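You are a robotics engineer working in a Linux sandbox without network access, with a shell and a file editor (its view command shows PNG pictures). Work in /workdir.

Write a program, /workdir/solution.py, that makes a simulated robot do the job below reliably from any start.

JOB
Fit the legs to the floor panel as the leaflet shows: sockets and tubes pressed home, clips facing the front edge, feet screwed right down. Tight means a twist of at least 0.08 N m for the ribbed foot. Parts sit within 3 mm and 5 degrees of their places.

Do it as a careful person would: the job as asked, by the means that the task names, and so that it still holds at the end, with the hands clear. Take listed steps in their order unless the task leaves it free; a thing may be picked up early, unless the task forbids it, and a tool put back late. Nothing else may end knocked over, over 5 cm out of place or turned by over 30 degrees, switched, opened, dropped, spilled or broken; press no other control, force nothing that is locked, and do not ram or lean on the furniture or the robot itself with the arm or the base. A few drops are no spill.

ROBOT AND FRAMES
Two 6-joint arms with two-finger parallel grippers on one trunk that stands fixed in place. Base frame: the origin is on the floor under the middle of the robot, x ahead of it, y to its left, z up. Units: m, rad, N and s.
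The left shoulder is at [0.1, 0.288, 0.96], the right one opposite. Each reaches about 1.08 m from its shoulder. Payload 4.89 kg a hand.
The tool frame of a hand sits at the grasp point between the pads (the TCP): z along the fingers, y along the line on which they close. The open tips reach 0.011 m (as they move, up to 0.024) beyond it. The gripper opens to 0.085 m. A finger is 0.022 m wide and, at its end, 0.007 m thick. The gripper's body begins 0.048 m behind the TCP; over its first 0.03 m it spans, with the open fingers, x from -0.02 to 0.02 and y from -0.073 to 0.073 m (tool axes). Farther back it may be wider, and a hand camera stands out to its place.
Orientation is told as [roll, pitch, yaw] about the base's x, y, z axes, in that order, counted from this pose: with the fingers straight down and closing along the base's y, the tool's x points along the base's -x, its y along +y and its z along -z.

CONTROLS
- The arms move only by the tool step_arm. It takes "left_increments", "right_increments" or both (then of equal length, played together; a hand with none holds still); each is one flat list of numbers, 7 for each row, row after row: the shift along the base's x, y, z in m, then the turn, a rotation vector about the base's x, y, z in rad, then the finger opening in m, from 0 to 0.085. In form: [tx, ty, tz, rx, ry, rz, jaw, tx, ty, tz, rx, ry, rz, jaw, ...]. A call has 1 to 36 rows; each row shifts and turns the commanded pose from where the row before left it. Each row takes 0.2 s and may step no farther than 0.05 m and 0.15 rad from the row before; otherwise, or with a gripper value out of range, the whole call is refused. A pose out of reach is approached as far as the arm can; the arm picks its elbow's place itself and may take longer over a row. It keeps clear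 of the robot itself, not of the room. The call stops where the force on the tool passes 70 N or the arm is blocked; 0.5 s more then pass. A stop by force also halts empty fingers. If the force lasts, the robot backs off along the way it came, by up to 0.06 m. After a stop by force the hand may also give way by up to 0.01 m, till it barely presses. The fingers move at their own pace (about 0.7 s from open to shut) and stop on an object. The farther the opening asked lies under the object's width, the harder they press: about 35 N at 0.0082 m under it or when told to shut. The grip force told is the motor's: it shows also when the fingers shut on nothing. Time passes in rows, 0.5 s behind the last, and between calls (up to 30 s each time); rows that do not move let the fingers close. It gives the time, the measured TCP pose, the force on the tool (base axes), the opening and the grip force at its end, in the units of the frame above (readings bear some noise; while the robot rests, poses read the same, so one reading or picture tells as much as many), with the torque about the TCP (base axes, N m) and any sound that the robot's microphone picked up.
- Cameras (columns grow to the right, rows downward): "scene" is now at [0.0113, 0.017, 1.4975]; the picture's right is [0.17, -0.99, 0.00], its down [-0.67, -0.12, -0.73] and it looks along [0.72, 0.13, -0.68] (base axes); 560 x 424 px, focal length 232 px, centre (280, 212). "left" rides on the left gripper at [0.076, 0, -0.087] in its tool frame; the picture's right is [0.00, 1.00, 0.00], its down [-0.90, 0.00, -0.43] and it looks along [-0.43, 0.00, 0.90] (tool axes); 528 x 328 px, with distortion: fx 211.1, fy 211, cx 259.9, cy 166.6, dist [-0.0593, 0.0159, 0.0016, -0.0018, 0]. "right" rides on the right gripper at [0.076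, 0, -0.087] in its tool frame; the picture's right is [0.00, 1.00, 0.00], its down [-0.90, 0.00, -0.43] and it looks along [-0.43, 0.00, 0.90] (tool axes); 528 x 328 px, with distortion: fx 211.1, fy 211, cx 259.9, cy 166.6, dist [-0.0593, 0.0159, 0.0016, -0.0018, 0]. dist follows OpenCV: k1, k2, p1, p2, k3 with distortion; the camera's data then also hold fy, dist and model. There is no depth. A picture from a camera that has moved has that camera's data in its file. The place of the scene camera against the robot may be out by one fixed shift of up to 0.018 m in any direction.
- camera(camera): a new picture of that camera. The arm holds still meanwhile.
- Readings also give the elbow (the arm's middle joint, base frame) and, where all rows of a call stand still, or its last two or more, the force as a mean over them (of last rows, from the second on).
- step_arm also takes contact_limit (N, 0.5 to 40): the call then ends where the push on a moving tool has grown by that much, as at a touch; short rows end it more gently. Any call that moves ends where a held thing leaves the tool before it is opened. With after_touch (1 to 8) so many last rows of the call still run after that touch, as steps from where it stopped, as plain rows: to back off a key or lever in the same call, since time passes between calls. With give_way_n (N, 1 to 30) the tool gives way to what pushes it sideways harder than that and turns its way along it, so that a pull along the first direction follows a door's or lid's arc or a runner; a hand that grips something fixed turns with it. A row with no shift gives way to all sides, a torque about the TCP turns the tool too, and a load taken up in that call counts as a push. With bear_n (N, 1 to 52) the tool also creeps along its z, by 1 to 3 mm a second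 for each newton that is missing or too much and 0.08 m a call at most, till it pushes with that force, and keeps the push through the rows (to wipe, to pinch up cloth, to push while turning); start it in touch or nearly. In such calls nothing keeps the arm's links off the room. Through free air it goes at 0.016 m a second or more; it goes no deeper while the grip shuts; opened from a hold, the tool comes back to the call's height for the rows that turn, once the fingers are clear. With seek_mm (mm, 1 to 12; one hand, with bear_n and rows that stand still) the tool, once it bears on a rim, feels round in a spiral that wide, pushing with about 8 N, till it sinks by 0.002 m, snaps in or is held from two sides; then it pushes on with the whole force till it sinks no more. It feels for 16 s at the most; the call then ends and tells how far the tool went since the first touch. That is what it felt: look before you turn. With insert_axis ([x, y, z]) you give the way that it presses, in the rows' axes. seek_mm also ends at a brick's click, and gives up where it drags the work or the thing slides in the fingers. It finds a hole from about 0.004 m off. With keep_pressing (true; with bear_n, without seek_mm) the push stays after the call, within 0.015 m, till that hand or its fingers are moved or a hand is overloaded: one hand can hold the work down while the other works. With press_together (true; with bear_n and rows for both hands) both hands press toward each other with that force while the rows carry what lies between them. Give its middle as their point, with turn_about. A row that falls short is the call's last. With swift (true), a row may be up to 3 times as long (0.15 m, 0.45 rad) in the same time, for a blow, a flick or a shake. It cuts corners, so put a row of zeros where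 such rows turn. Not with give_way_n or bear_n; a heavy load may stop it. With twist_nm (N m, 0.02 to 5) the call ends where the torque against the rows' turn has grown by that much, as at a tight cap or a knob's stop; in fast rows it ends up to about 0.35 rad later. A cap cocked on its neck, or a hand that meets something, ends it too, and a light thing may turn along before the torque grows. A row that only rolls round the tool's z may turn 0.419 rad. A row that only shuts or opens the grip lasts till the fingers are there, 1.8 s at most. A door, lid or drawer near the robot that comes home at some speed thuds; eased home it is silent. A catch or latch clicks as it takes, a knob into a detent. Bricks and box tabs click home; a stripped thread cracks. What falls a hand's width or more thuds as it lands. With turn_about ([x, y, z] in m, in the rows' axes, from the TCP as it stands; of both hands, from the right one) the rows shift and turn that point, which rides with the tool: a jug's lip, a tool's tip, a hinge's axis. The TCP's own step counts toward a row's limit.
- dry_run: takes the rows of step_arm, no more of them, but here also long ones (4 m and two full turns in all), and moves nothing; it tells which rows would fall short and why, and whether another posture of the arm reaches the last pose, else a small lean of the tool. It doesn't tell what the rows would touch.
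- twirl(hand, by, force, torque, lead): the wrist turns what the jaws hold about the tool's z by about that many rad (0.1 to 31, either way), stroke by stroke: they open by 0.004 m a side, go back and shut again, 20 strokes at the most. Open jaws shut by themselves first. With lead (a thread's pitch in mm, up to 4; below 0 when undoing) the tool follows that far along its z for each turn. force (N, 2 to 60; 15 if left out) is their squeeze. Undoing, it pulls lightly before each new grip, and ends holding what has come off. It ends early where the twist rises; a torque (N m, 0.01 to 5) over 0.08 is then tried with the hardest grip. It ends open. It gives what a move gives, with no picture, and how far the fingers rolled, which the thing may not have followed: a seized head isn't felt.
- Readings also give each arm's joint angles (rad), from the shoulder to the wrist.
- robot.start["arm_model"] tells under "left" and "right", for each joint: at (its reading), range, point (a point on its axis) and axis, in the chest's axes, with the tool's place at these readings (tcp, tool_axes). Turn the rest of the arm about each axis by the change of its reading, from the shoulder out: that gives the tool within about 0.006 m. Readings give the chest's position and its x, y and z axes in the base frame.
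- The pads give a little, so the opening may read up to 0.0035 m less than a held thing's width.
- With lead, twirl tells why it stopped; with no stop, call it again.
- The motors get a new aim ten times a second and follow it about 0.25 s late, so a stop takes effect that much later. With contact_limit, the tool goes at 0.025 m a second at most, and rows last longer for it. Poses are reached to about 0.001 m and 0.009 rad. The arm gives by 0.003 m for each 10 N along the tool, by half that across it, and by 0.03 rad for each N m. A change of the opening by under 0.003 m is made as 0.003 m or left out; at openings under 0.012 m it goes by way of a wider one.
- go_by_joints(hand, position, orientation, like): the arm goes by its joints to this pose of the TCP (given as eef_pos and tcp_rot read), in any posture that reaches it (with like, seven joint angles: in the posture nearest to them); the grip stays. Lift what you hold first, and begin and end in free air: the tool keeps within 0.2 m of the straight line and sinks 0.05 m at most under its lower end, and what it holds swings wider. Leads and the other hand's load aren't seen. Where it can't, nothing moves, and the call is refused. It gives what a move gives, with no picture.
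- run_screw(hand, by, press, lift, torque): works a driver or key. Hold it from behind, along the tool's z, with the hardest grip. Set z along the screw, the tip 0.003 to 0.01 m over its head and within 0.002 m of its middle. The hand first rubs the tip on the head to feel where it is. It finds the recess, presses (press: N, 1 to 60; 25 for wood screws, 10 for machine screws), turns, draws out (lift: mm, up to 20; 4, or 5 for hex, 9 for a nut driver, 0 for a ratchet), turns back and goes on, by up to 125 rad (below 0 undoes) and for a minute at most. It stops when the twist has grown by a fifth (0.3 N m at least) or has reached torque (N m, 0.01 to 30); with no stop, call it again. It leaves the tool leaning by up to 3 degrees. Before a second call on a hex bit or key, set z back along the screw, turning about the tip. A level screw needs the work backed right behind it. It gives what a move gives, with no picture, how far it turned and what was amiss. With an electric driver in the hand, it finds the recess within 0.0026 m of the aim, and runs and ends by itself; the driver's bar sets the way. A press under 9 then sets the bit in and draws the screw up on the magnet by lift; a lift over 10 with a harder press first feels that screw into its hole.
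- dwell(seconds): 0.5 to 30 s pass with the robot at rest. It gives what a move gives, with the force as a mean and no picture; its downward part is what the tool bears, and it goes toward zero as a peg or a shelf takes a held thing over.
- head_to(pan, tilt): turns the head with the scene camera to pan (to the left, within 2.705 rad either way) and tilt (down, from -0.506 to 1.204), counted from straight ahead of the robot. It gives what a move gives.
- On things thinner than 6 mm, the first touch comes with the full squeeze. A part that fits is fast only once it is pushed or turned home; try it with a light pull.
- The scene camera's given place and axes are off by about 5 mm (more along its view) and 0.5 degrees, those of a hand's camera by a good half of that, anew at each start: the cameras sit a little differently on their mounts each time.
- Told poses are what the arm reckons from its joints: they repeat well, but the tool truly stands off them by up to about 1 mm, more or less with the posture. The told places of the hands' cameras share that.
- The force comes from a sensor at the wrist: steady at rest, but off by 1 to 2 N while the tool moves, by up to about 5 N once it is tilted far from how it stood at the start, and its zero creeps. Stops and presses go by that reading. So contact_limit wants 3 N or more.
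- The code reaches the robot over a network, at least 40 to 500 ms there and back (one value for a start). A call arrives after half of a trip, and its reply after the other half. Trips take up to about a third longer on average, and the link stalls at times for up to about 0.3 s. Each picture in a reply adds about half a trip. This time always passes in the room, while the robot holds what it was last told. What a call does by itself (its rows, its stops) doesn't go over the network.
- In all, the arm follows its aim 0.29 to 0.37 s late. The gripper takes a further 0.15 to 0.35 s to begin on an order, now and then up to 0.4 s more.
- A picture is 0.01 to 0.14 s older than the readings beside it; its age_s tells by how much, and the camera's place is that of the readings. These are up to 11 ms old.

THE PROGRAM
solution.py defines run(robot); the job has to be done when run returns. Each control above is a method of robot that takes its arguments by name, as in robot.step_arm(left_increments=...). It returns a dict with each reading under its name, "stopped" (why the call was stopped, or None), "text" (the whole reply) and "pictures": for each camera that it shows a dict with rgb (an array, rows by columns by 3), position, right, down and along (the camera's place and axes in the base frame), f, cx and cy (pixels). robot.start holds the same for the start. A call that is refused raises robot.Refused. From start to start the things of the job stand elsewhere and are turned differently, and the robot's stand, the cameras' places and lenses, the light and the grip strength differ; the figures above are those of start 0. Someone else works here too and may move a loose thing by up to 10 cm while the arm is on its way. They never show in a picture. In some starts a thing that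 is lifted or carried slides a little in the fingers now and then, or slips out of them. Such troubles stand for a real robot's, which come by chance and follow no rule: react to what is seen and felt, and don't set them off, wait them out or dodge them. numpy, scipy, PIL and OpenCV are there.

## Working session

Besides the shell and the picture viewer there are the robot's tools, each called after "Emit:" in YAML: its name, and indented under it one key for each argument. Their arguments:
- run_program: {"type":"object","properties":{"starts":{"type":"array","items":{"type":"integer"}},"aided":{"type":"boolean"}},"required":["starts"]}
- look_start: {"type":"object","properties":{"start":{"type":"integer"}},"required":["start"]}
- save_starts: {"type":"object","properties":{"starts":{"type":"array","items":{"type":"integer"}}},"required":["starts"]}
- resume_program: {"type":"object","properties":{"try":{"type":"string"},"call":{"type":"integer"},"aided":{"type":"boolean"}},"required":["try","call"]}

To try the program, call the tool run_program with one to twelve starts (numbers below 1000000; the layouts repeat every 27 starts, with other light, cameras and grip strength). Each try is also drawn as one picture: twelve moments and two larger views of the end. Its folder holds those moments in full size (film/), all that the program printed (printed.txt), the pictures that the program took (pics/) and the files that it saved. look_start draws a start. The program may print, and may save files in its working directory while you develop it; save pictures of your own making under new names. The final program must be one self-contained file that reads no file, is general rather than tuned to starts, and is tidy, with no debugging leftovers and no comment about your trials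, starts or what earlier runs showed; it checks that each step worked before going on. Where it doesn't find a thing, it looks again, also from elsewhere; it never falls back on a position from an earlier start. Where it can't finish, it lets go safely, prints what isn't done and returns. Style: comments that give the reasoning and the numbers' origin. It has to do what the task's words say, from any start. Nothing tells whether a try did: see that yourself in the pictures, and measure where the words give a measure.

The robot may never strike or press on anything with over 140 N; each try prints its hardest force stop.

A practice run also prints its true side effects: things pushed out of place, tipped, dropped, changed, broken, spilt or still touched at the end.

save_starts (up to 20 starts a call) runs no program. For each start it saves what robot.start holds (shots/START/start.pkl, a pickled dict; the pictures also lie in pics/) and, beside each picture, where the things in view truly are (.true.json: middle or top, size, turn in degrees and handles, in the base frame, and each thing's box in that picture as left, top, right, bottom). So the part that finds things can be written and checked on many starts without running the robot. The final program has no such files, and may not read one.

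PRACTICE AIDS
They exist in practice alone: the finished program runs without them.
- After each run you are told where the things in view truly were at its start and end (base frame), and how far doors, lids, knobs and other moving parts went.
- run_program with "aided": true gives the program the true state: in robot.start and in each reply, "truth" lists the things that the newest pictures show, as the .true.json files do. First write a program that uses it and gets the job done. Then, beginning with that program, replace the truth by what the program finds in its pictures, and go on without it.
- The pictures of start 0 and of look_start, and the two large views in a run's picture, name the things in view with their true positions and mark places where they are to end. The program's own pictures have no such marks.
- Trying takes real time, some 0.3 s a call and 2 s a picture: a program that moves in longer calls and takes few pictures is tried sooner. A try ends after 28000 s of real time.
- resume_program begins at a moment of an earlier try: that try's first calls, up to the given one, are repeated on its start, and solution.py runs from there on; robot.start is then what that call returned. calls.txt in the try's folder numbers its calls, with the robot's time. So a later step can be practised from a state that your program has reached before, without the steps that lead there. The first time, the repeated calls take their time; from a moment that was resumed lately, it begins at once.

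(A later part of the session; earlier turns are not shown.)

View /tmp/a.png

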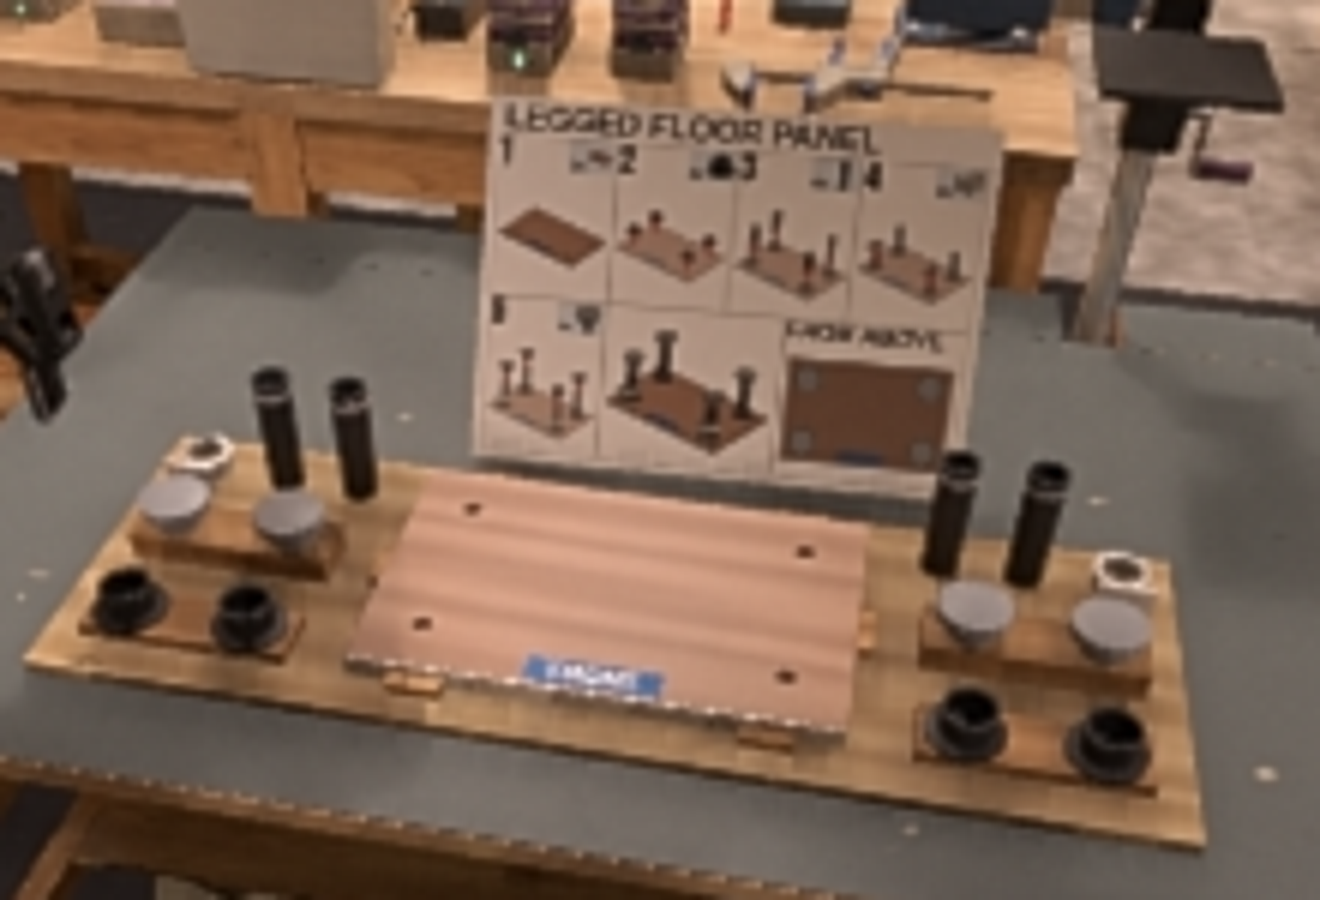

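```bash
cd /workdir; cat > lib0.py <<'E'
import numpy as np, cv2, pickle, time
from scipy.spatial.transform import Rotation as Rot
R0=np.diag([-1.,1,-1])
def rpy2R(r): return Rot.from_euler('xyz',r).as_matrix()@R0
class Bot:
    def __init__(s,robot):
        s.r=robot; s.last=robot.start; s.jaw={h:float(np.clip(robot.start[h+'_opening'],0,.085)) for h in('left','right')}
    def pos(s,h): return np.array(s.last[h+'_eef_pos'],float)
    def rot(s,h): return rpy2R(s.last[h+'_tcp_rot'])
    def rows(s,h,p,R,jaw,step=.045,astep=.14):
        d=np.array(p)-s.pos(h); w=Rot.from_matrix(R@s.rot(h).T).as_rotvec()
        n=int(max(1,np.ceil(np.linalg.norm(d)/step),np.ceil(np.linalg.norm(w)/astep)))
        return [list(d/n)+list(w/n)+[jaw]]*n
    def call(s,h,rows,**k):
        for i in range(0,len(rows),36):
            s.last=s.r.step_arm(**{h+'_increments':[float(x) for r in rows[i:i+36] for x in r]},**k)
            if s.last['stopped']: print('STOP',s.last['stopped']); break
        s.jaw[h]=rows[-1][6]
        return s.last
    def move(s,h,p,rpy=None,jaw=None,step=.045,**k):
        R=s.rot(h) if rpy is None else rpy2R(rpy)
        return s.call(h,s.rows(h,p,R,s.jaw[h] if jaw is None else jaw,step),**k)
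    def pic(s,c,name=None):
        r=s.r.camera(camera=c); p=r['pictures'][c]
        if name: pickle.dump((p,{k:v for k,v in r.items() if k!='pictures'}),open(name+'.pkl','wb'))
        return p
    def show(s,h,tag=''):
        L=s.last; print(tag,'t=%.1f'%L['clock'],h,L[h+'_eef_pos'],L[h+'_tcp_rot'],'F',L[h+'_force'],'M',L[h+'_moment'],'o',L[h+'_opening'],L[h+'_grasp_force'],'stop:',L['stopped'])
E
cat > body.py <<'E'
def run(robot):
    b=Bot(robot)
    r=b.move('right',[0.62,-0.3,1.05],[0,0,0]); print(r['text']); print(r.keys(), r['pictures'].keys())
    b.move('left',[0.80,0.17,1.02],[0,-0.7,0]); b.show('left'); b.pic('left','l0')
    b.move('left',[0.92,0.24,0.99],[0,-0.5,0]); b.show('left'); b.pic('left','l1')
    b.move('left',[0.92,0.10,0.99],[0,-0.5,0]); b.show('left'); b.pic('left','l2')
    b.move('left',[0.93,0.24,0.88],[0,-0.5,0]); b.show('left'); b.pic('left','l3')
    b.move('left',[0.93,0.10,0.88],[0,-0.5,0]); b.show('left'); b.pic('left','l4')
    b.move('left',[0.80,0.17,0.97],[0,0,0]); b.show('left'); b.pic('left','l5')
    b.move('left',[0.80,0.48,0.97],[0,0,0]); b.show('left'); b.pic('left','l6')
    b.move('left',[0.913,0.50,0.92],[0,0,0]); b.show('left'); b.pic('left','l7')
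    b.move('left',[0.727,0.48,0.92],[0,0,0]); b.move('left',[0.727,0.48,0.84],[0,0,0]);b.show('left'); b.pic('left','l8')
    b.move('left',[0.62,0.48,0.84],[0,-0.8,0]);b.show('left'); b.pic('left','l9')
    b.move('right',[0.80,-0.14,0.97],[0,0,0]); b.show('right'); b.pic('right','r0')
    b.move('right',[0.913,-0.21,0.90],[0,0,0]); b.show('right'); b.pic('right','r1')
E
cat lib0.py body.py > solution.py
```

```text
(no output)
```

Emit:
run_program:
  starts: [1]
  aided: true

```text
start 1: the program ran to its end; ended at 28 s after 26 calls; force stops 0; side effects: none; picture: runs/004_start1/film.png
truly, at the start (base frame, m): plinth clip middle [0.913, 0.548, 0.766], turned -90.0 degrees; plinth clip middle [0.913, -0.208, 0.766], turned -90.0 degrees; leg socket middle [0.727, 0.432, 0.771], turned -90.0 degrees; leg tube middle [0.915, 0.41, 0.804], turned -90.0 degrees; ribbed foot middle [0.82, 0.432, 0.778], turned -90.0 degrees; leg socket middle [0.727, 0.527, 0.771], turned -90.0 degrees; leg tube middle [0.915, 0.475, 0.804], turned -90.0 degrees; ribbed foot middle [0.82, 0.527, 0.778], turned -90.0 degrees; leg socket middle [0.727, -0.092, 0.771], turned -90.0 degrees; leg tube middle [0.915, -0.07, 0.804], turned -90.0 degrees; ribbed foot middle [0.82, -0.092, 0.778], turned -90.0 degrees; leg socket middle [0.727, -0.187, 0.771], turned -90.0 degrees; leg tube middle [0.915, -0.135, 0.804], turned -90.0 degrees; ribbed foot middle [0.82, -0.187, 0.778], turned -90.0 degrees
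truly, at the end (base frame, m): plinth clip middle [0.913, 0.548, 0.766], turned -90.0 degrees; plinth clip middle [0.913, -0.208, 0.766], turned -90.0 degrees; leg socket middle [0.727, 0.432, 0.771], turned -90.0 degrees; leg tube middle [0.915, 0.41, 0.804], turned -90.0 degrees; ribbed foot middle [0.82, 0.432, 0.778], turned -90.0 degrees; leg socket middle [0.727, 0.527, 0.771], turned -90.0 degrees; leg tube middle [0.915, 0.475, 0.804], turned -90.0 degrees; ribbed foot middle [0.82, 0.527, 0.778], turned -90.0 degrees; leg socket middle [0.727, -0.092, 0.771], turned -90.0 degrees; leg tube middle [0.915, -0.07, 0.804], turned -90.0 degrees; ribbed foot middle [0.82, -0.092, 0.778], turned -90.0 degrees; leg socket middle [0.727, -0.187, 0.771], turned -90.0 degrees; leg tube middle [0.915, -0.135, 0.804], turned -90.0 degrees; ribbed foot middle [0.82, -0.187, 0.778], turned -90.0 degrees; leg kit board middle [0.815, 0.17, 0.758], turned -90.0 degrees; unit floor panel middle [0.82, 0.17, 0.761], turned -90.0 degrees
 -0.401]
left_elbow: [0.132, 0.4428, 1.3779]
right_eef_pos: [0.62, -0.2997, 1.05]
right_tcp_rot: [0.0, 0.002, 0.0]
right_force: [0.2, 0.0, -0.1]
right_moment: [0.0, 0.01, -0.02]
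right_opening: 0.0851
right_grasp_force: 0.1
right_joint angles: [-0.024, 0.176, 0.0, 1.616, 1.792, 1.573, -0.024]
right_elbow: [0.1351, -0.4149, 1.378]
right joints allow a turn about the tool's z of: [2.967, -2.967]
chest position: [-0.0002, 0.0002, 0.9599]
chest axes: [[1.0, 0.0001, 0.0], [-0.0001, 1.0, 0.0], [0.0, 0.0, 1.0]]
head pan, tilt: [0.204, 0.749]
dict_keys(['stopped', 'text', 'clock', 'left_eef_pos', 'left_tcp_rot', 'left_force', 'left_moment', 'left_opening', 'left_grasp_force', 'left_joint angles', 'left_elbow', 'right_eef_pos', 'right_tcp_rot', 'right_force', 'right_moment', 'right_opening', 'right_grasp_force', 'right_joint angles', 'right_elbow', "right joints allow a turn about the tool's z of", 'chest position', 'chest axes', 'head pan, tilt', 'truth', 'pictures']) dict_keys([])
 t=5.1 left [0.7999, 0.1696, 1.0202] [-0.003, -0.698, 0.002] F [-0.6, -0.7, -0.5] M [0.02, -0.09, 0.05] o 0.0851 0.1 stop: None
 t=6.9 left [0.9198, 0.2408, 0.9892] [0.005, -0.502, 0.0] F [0.0, -0.8, -0.2] M [0.08, -0.02, 0.05] o 0.0851 0.0 stop: None
 t=8.7 left [0.9207, 0.0999, 0.9901] [0.002, -0.501, -0.002] F [0.2, -0.5, -0.8] M [0.05, -0.02, -0.01] o 0.0851 0.0 stop: None
 t=10.4 left [0.9301, 0.2403, 0.8803] [-0.004, -0.503, -0.002] F [0.0, -0.2, -0.2] M [0.02, -0.03, 0.0] o 0.0851 0.2 stop: None
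 t=12.3 left [0.9301, 0.1, 0.8804] [0.0, -0.497, 0.007] F [-0.2, -0.5, -0.1] M [0.04, -0.02, -0.02] o 0.0851 0.1 stop: None
 t=14.0 left [0.8003, 0.1696, 0.97] [-0.002, -0.005, -0.002] F [0.3, -0.1, 0.3] M [0.0, 0.04, -0.04] o 0.0851 0.0 stop: None
 t=16.4 left [0.7993, 0.4795, 0.9697] [-0.004, 0.0, -0.001] F [0.2, -0.5, -0.2] M [0.08, -0.02, -0.03] o 0.0851 0.0 stop: None
 t=18.0 left [0.9133, 0.4996, 0.92] [-0.001, 0.007, -0.001] F [0.7, 0.3, 0.3] M [-0.05, 0.05, -0.04] o 0.0851 0.1 stop: None
 t=21.3 left [0.7266, 0.4799, 0.8403] [-0.002, 0.0, -0.002] F [-0.1, 0.6, 0.2] M [-0.08, -0.03, -0.01] o 0.0851 0.0 stop: None
 t=23.4 left [0.6204, 0.4795, 0.8397] [-0.003, -0.794, 0.007] F [0.0, -0.7, -1.0] M [0.04, -0.07, 0.06] o 0.0851 0.0 stop: None
 t=25.6 right [0.7992, -0.14, 0.9695] [-0.002, 0.002, 0.0] F [0.5, 0.4, 0.4] M [-0.04, 0.03, -0.02] o 0.0851 0.0 stop: None
 t=27.3 right [0.9136, -0.2102, 0.901] [0.002, 0.002, 0.0] F [0.3, 0.8, 0.4] M [-0.11, 0.01, -0.02] o 0.0851 0.1 stop: None
```

```bash
cd /workdir; ls -R runs/004_start1; cat runs/004_start1/calls.txt | head -8; cat > mont.py <<'E'
import sys,pickle,numpy as np,cv2
def load(f):
    if f.endswith('.pkl'): return pickle.load(open(f,'rb'))[0]['rgb'][:,:,::-1]
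    return cv2.imread(f)
if __name__=='__main__':
    sc=float(sys.argv[1]); cols=int(sys.argv[2]); ims=[cv2.resize(load(f),None,fx=sc,fy=sc,interpolation=cv2.INTER_CUBIC) for f in sys.argv[3:]]
    h=max(i.shape[0] for i in ims); w=max(i.shape[1] for i in ims)
    rows=(len(ims)+cols-1)//cols; M=np.zeros((rows*h,cols*w,3),np.uint8)
    for k,i in enumerate(ims): M[k//cols*h:k//cols*h+i.shape[0],k%cols*w:k%cols*w+i.shape[1]]=i
    cv2.imwrite('/tmp/m.png',M)
E
cd runs/004_start1; python3 ../../mont.py 3 1 $(find . -name l0.pkl)
```

```text
runs/004_start1:
calls.txt
film
film.png
l0.pkl
l1.pkl
l2.pkl
l3.pkl
l4.pkl
l5.pkl
l6.pkl
l7.pkl
l8.pkl
l9.pkl
pics
printed.txt
r0.pkl
r1.pkl
solution.py

runs/004_start1/film:
00_0s.png
01_0s.png
02_5s.png
03_5s.png
04_10s.png
05_10s.png
06_16s.png
07_16s.png
08_23s.png
09_23s.png
10_28s.png
11_28s.png

runs/004_start1/pics:
000_left.json
000_left.png
000_right.json
000_right.png
000_scene.json
000_scene.png
004_left.json
004_left.png
006_left.json
006_left.png
008_left.json
008_left.png
011_left.json
011_left.png
013_left.json
013_left.png
015_left.json
015_left.png
018_left.json
018_left.png
020_left.json
020_left.png
023_left.json
023_left.png
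026_left.json
026_left.png
028_right.json
028_right.png
030_right.json
030_right.png
1 2.3 s step_arm
2 5.1 s step_arm
3 5.2 s camera
4 6.9 s step_arm
5 7.0 s camera
6 8.7 s step_arm
7 8.8 s camera
8 10.4 s step_arm
```

View /tmp/m.png

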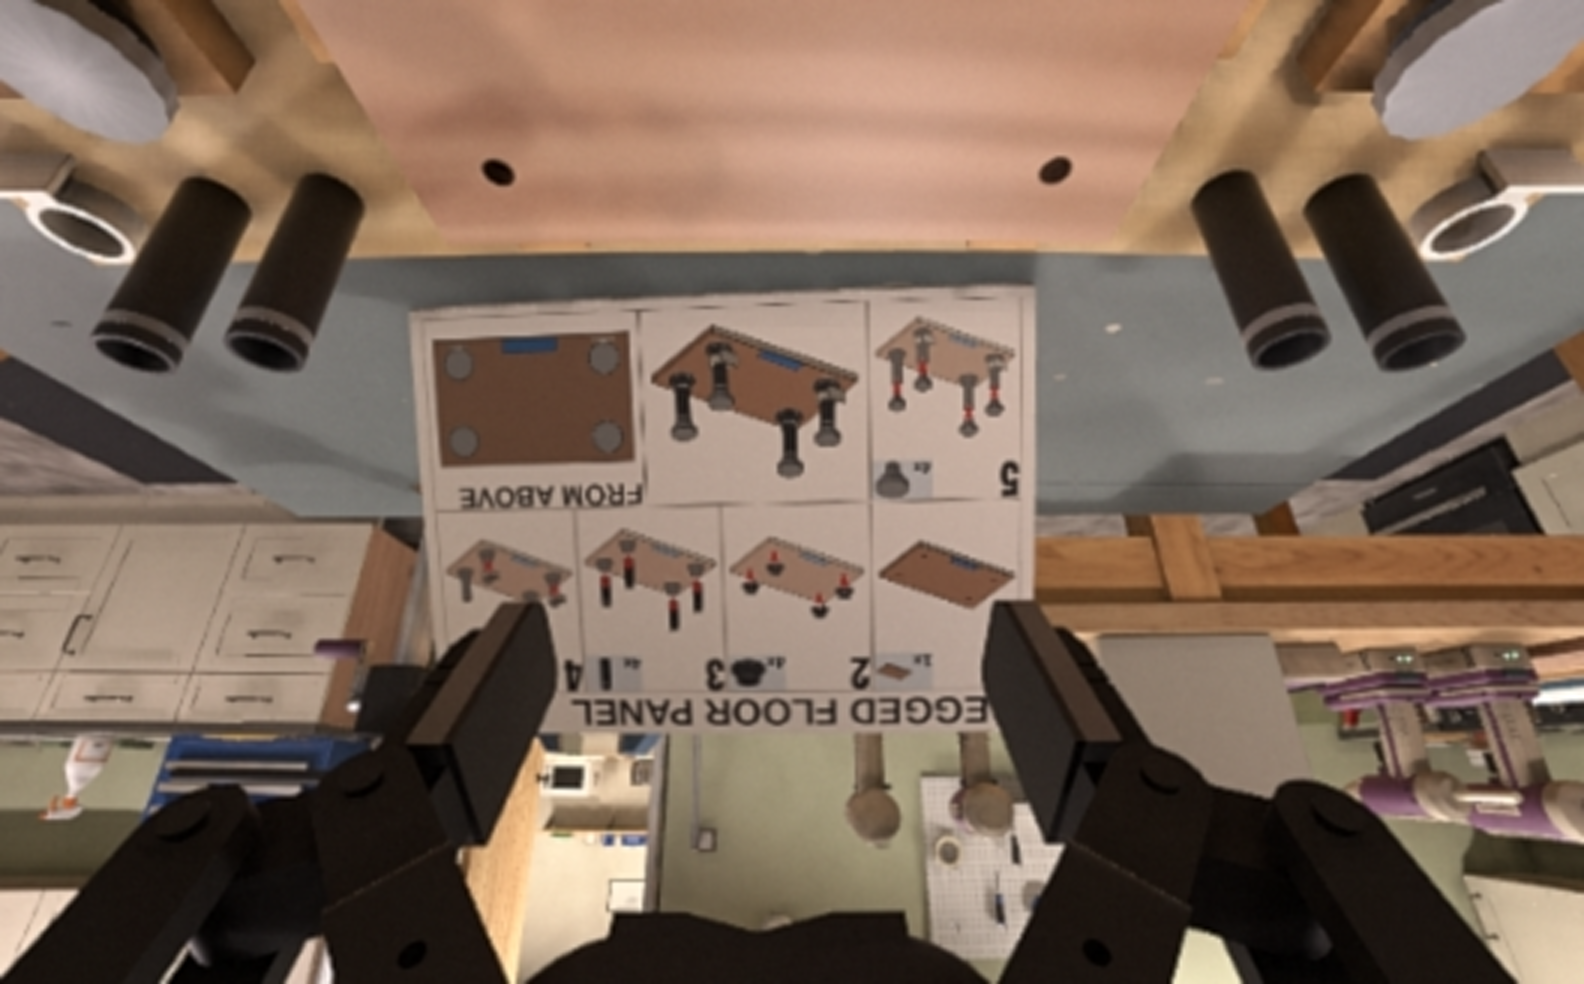

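```bash
cd /workdir/runs/004_start1; python3 -c "
import sys; sys.path.insert(0,'/workdir')
from mont import *
a=[cv2.resize(load(f'l{i}.pkl')[::-1,::-1][:,80:450],None,fx=2.4,fy=2.4,interpolation=cv2.INTER_CUBIC) for i in (1,2,3,4)]
cv2.imwrite('/tmp/m.png',np.vstack([np.hstack(a[:2]),np.hstack(a[2:])]))
a=[cv2.resize(load(f)[::-1,::-1],None,fx=1.8,fy=1.8,interpolation=cv2.INTER_CUBIC) for f in ('l5.pkl','l6.pkl','l7.pkl','l8.pkl','l9.pkl','r1.pkl')]
cv2.imwrite('/tmp/m2.png',np.vstack([np.hstack(a[:2]),np.hstack(a[2:4]),np.hstack(a[4:])]))
"
```

```text
(no output)
```

View /tmp/m.png

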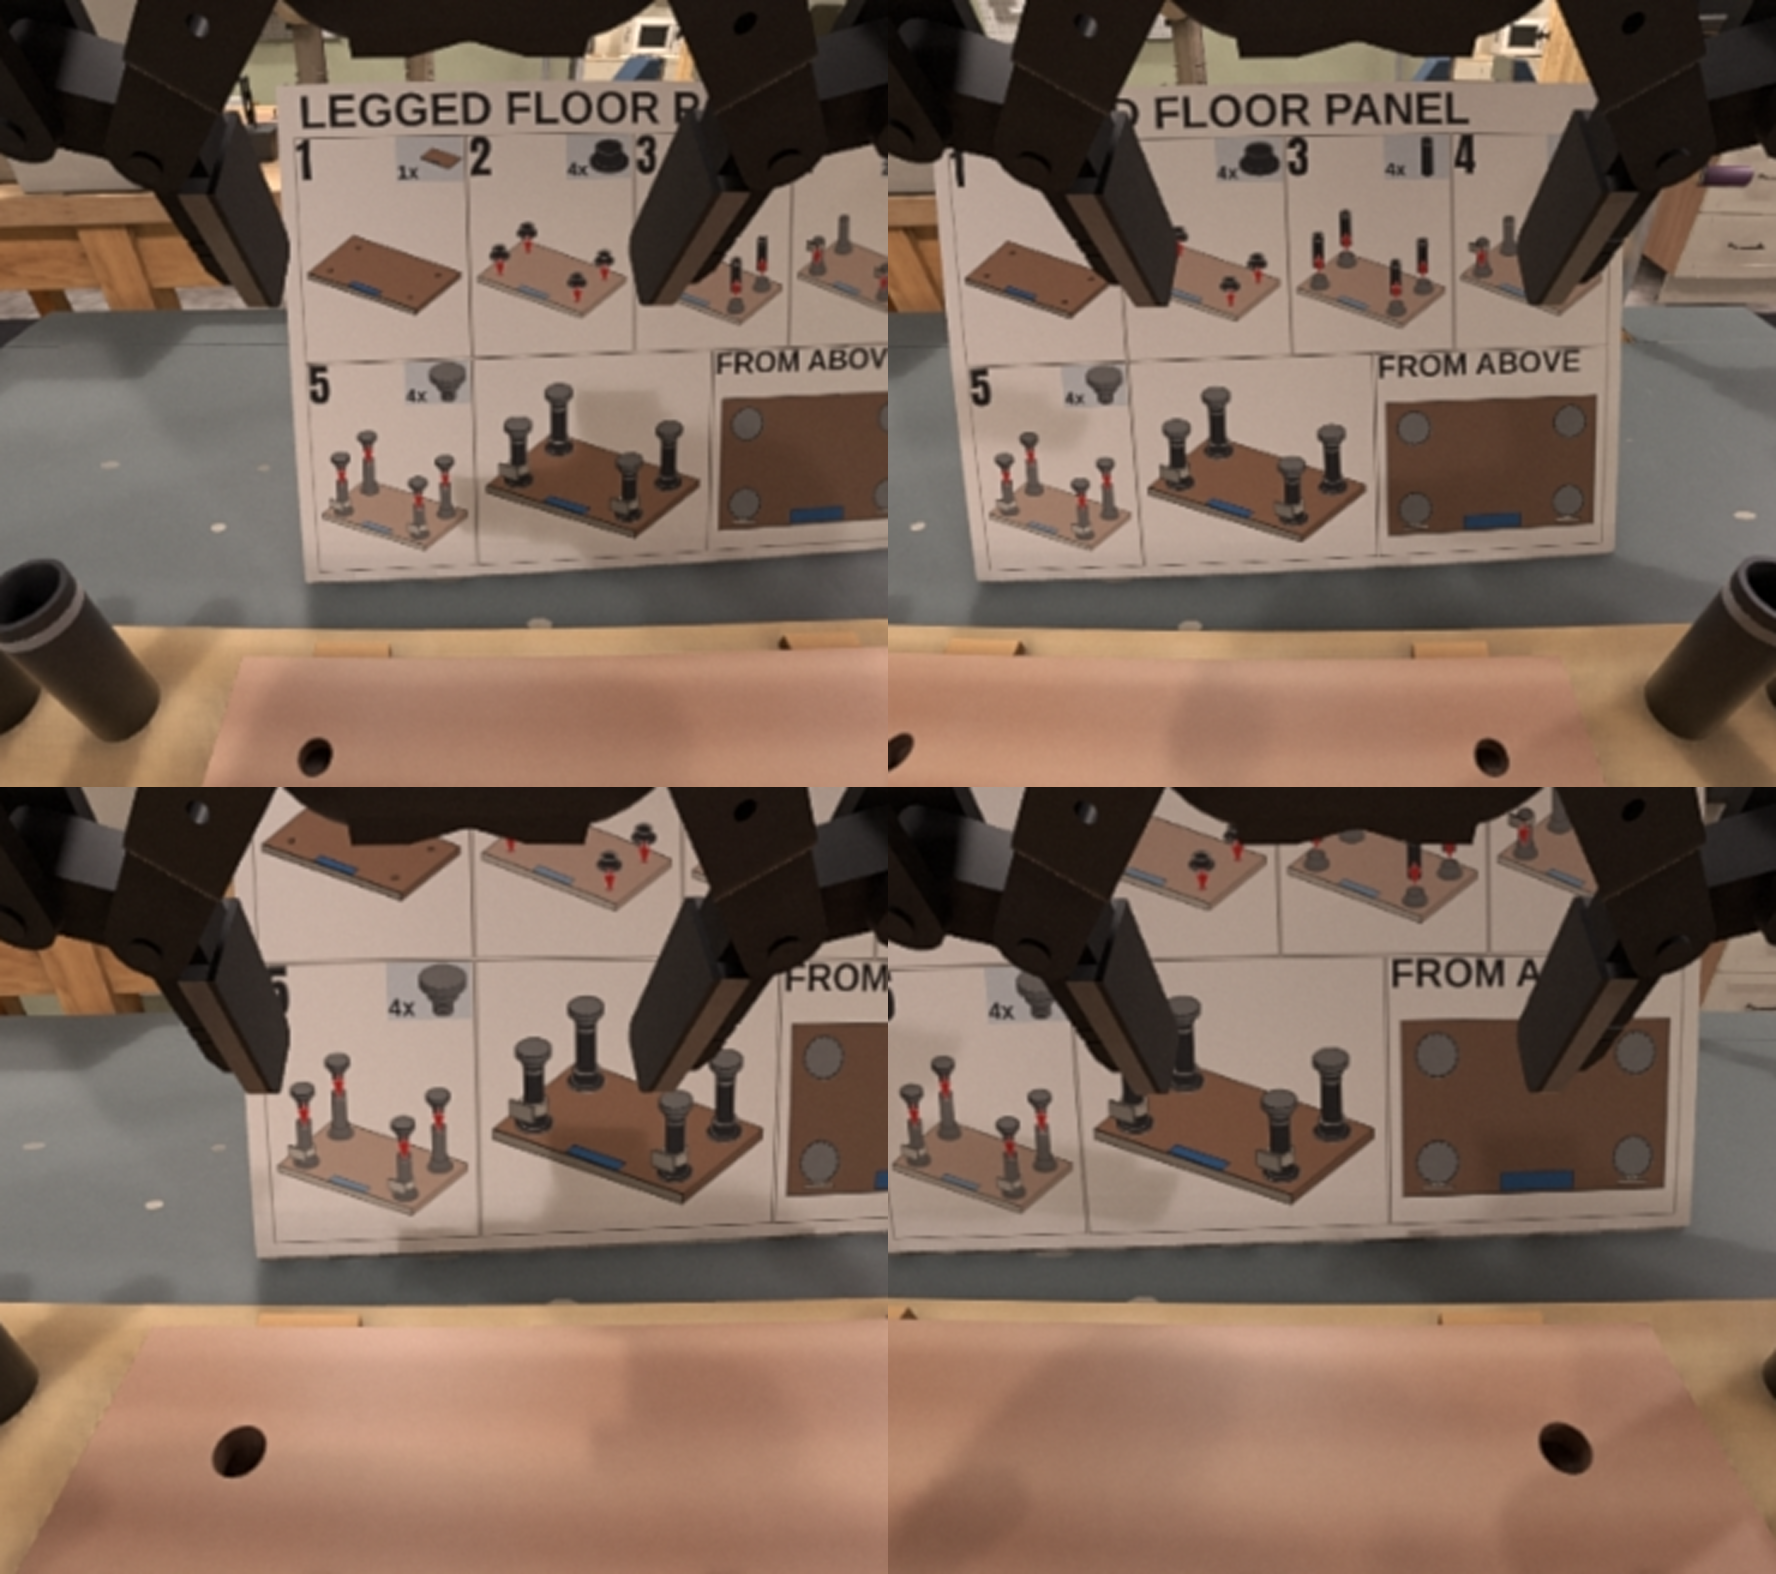

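View /tmp/m2.png

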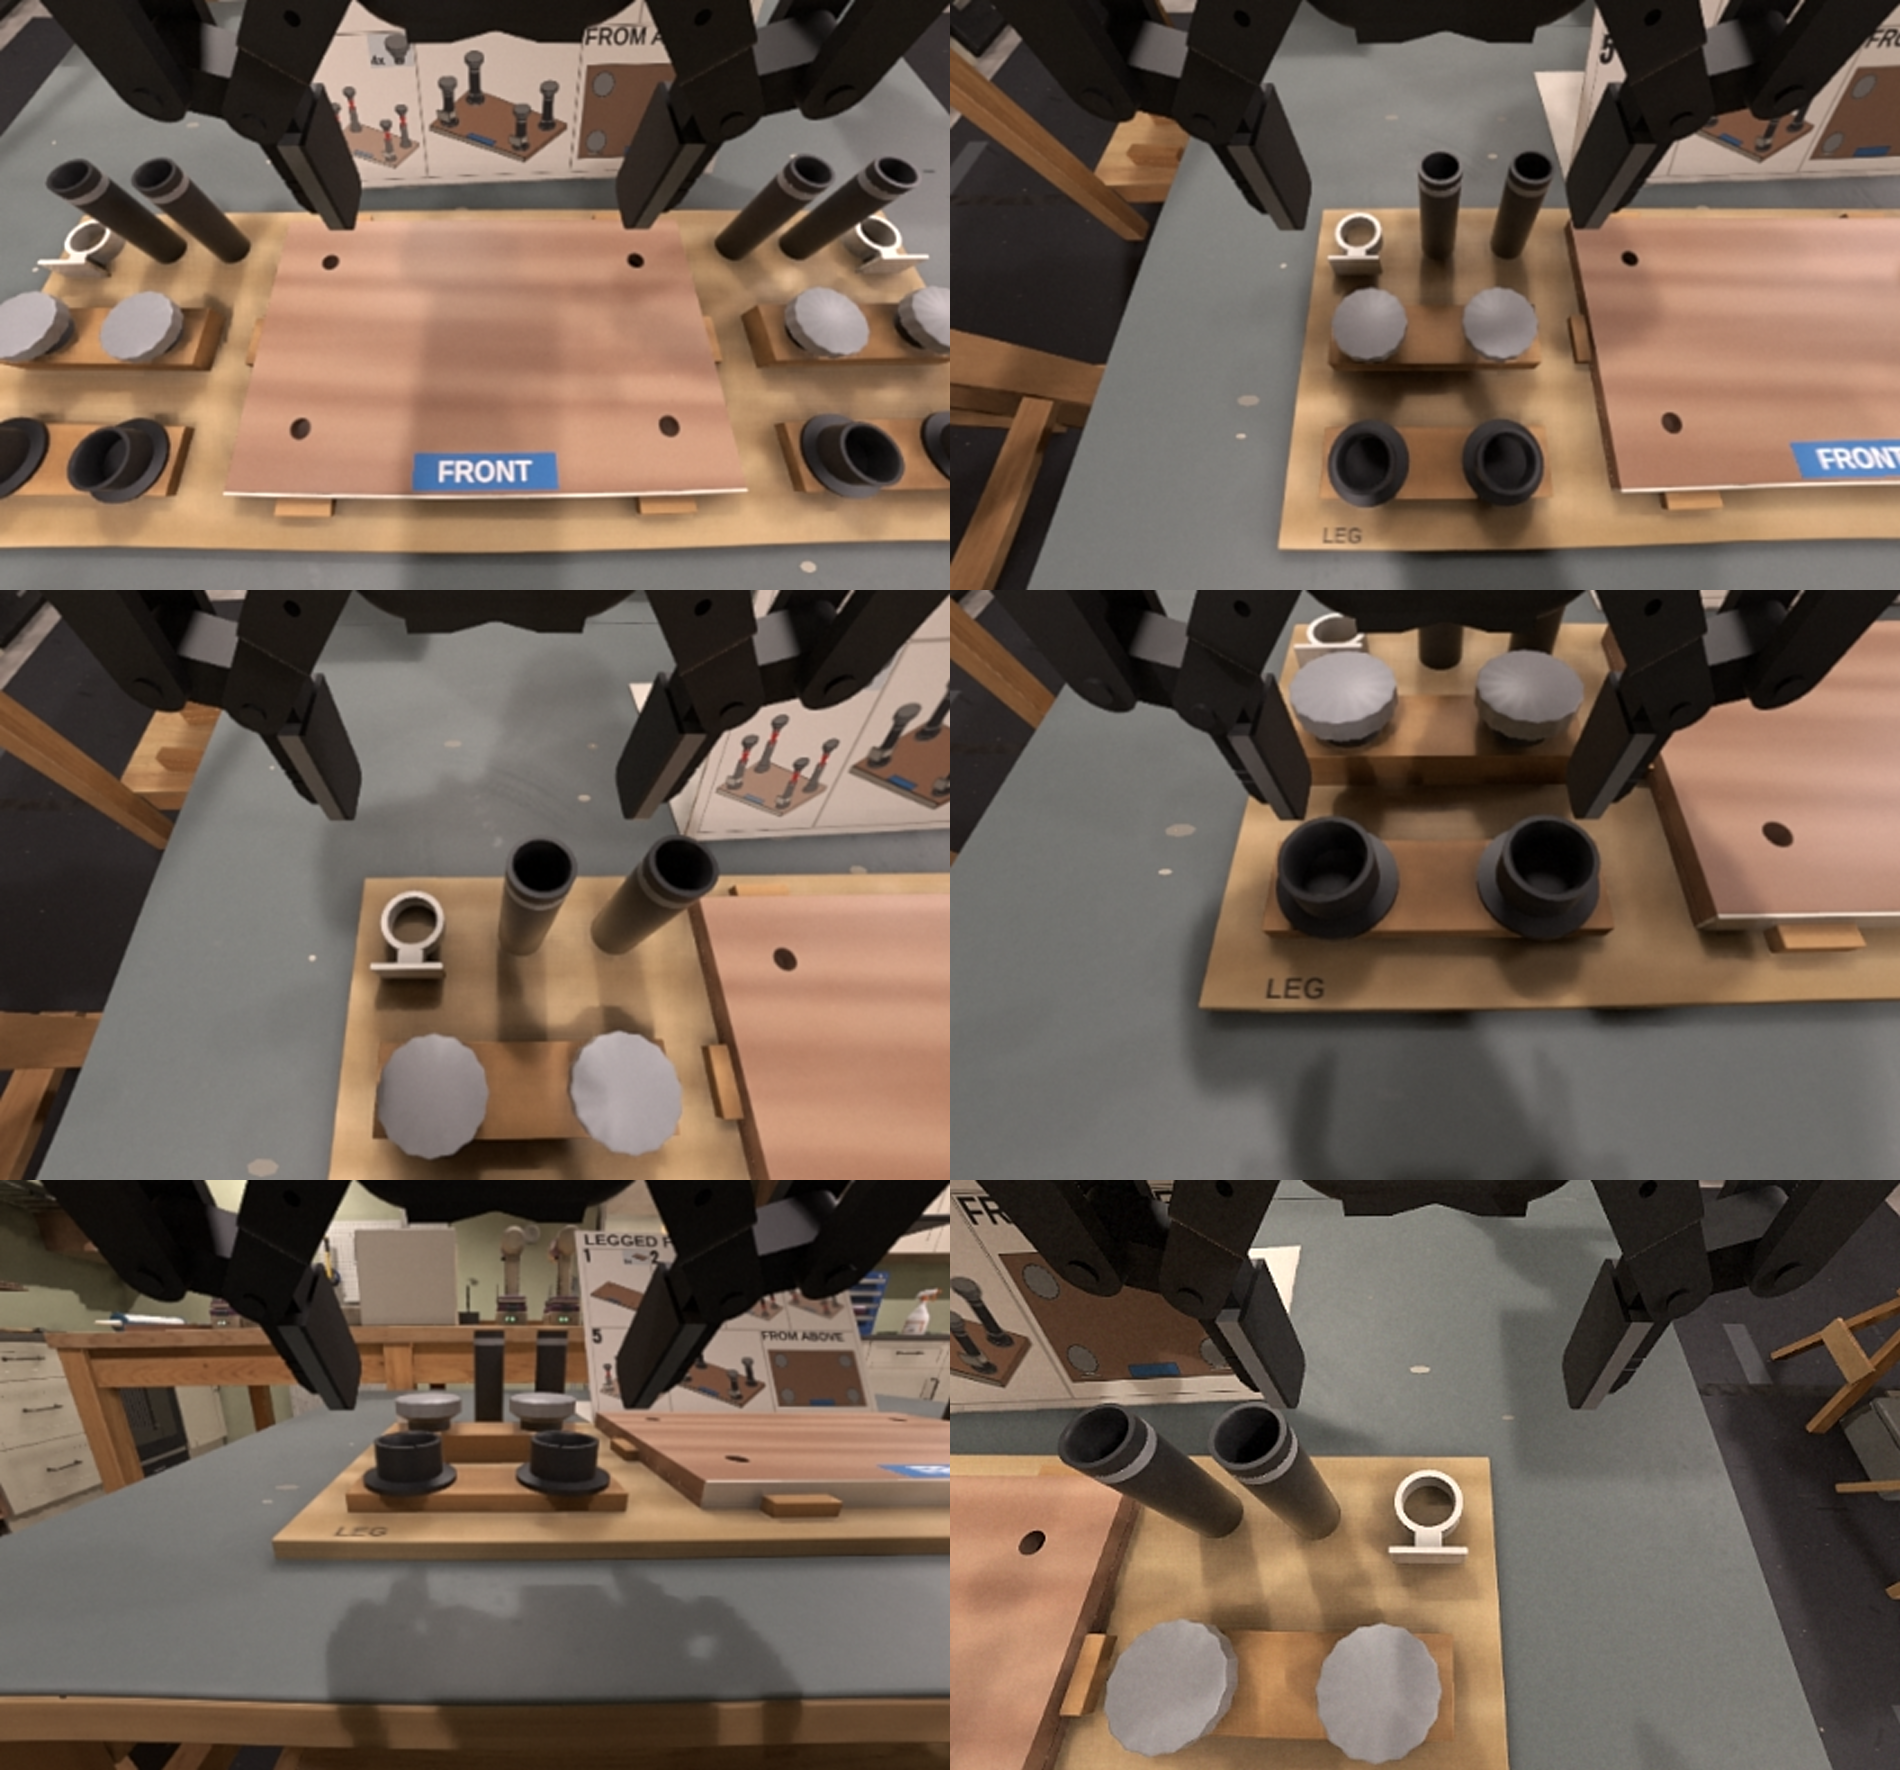

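```bash
cd /workdir; python3 -c "
import pickle,numpy as np,cv2
T=[]
for s in range(27):
    p=pickle.load(open(f'shots/{s}/start.pkl','rb'))['pictures']['scene']
    d=np.array([.85,.19,.82])-p['position']; u=p['cx']+p['f']*d@p['right']/(d@p['along']); v=p['cy']+p['f']*d@p['down']/(d@p['along'])
    u=int(u);v=int(v)
    im=cv2.resize(p['rgb'][v-65:v+65,u-110:u+110,::-1],None,fx=2.2,fy=2.2,interpolation=cv2.INTER_CUBIC)
    cv2.putText(im,str(s),(5,25),0,.9,(0,255,255),2); T.append(im)
T.append(T[0]*0)
cv2.imwrite('/tmp/m.png',np.vstack([np.hstack(T[i:i+4]) for i in range(0,28,4)]))
"
```

```text
(no output)
```

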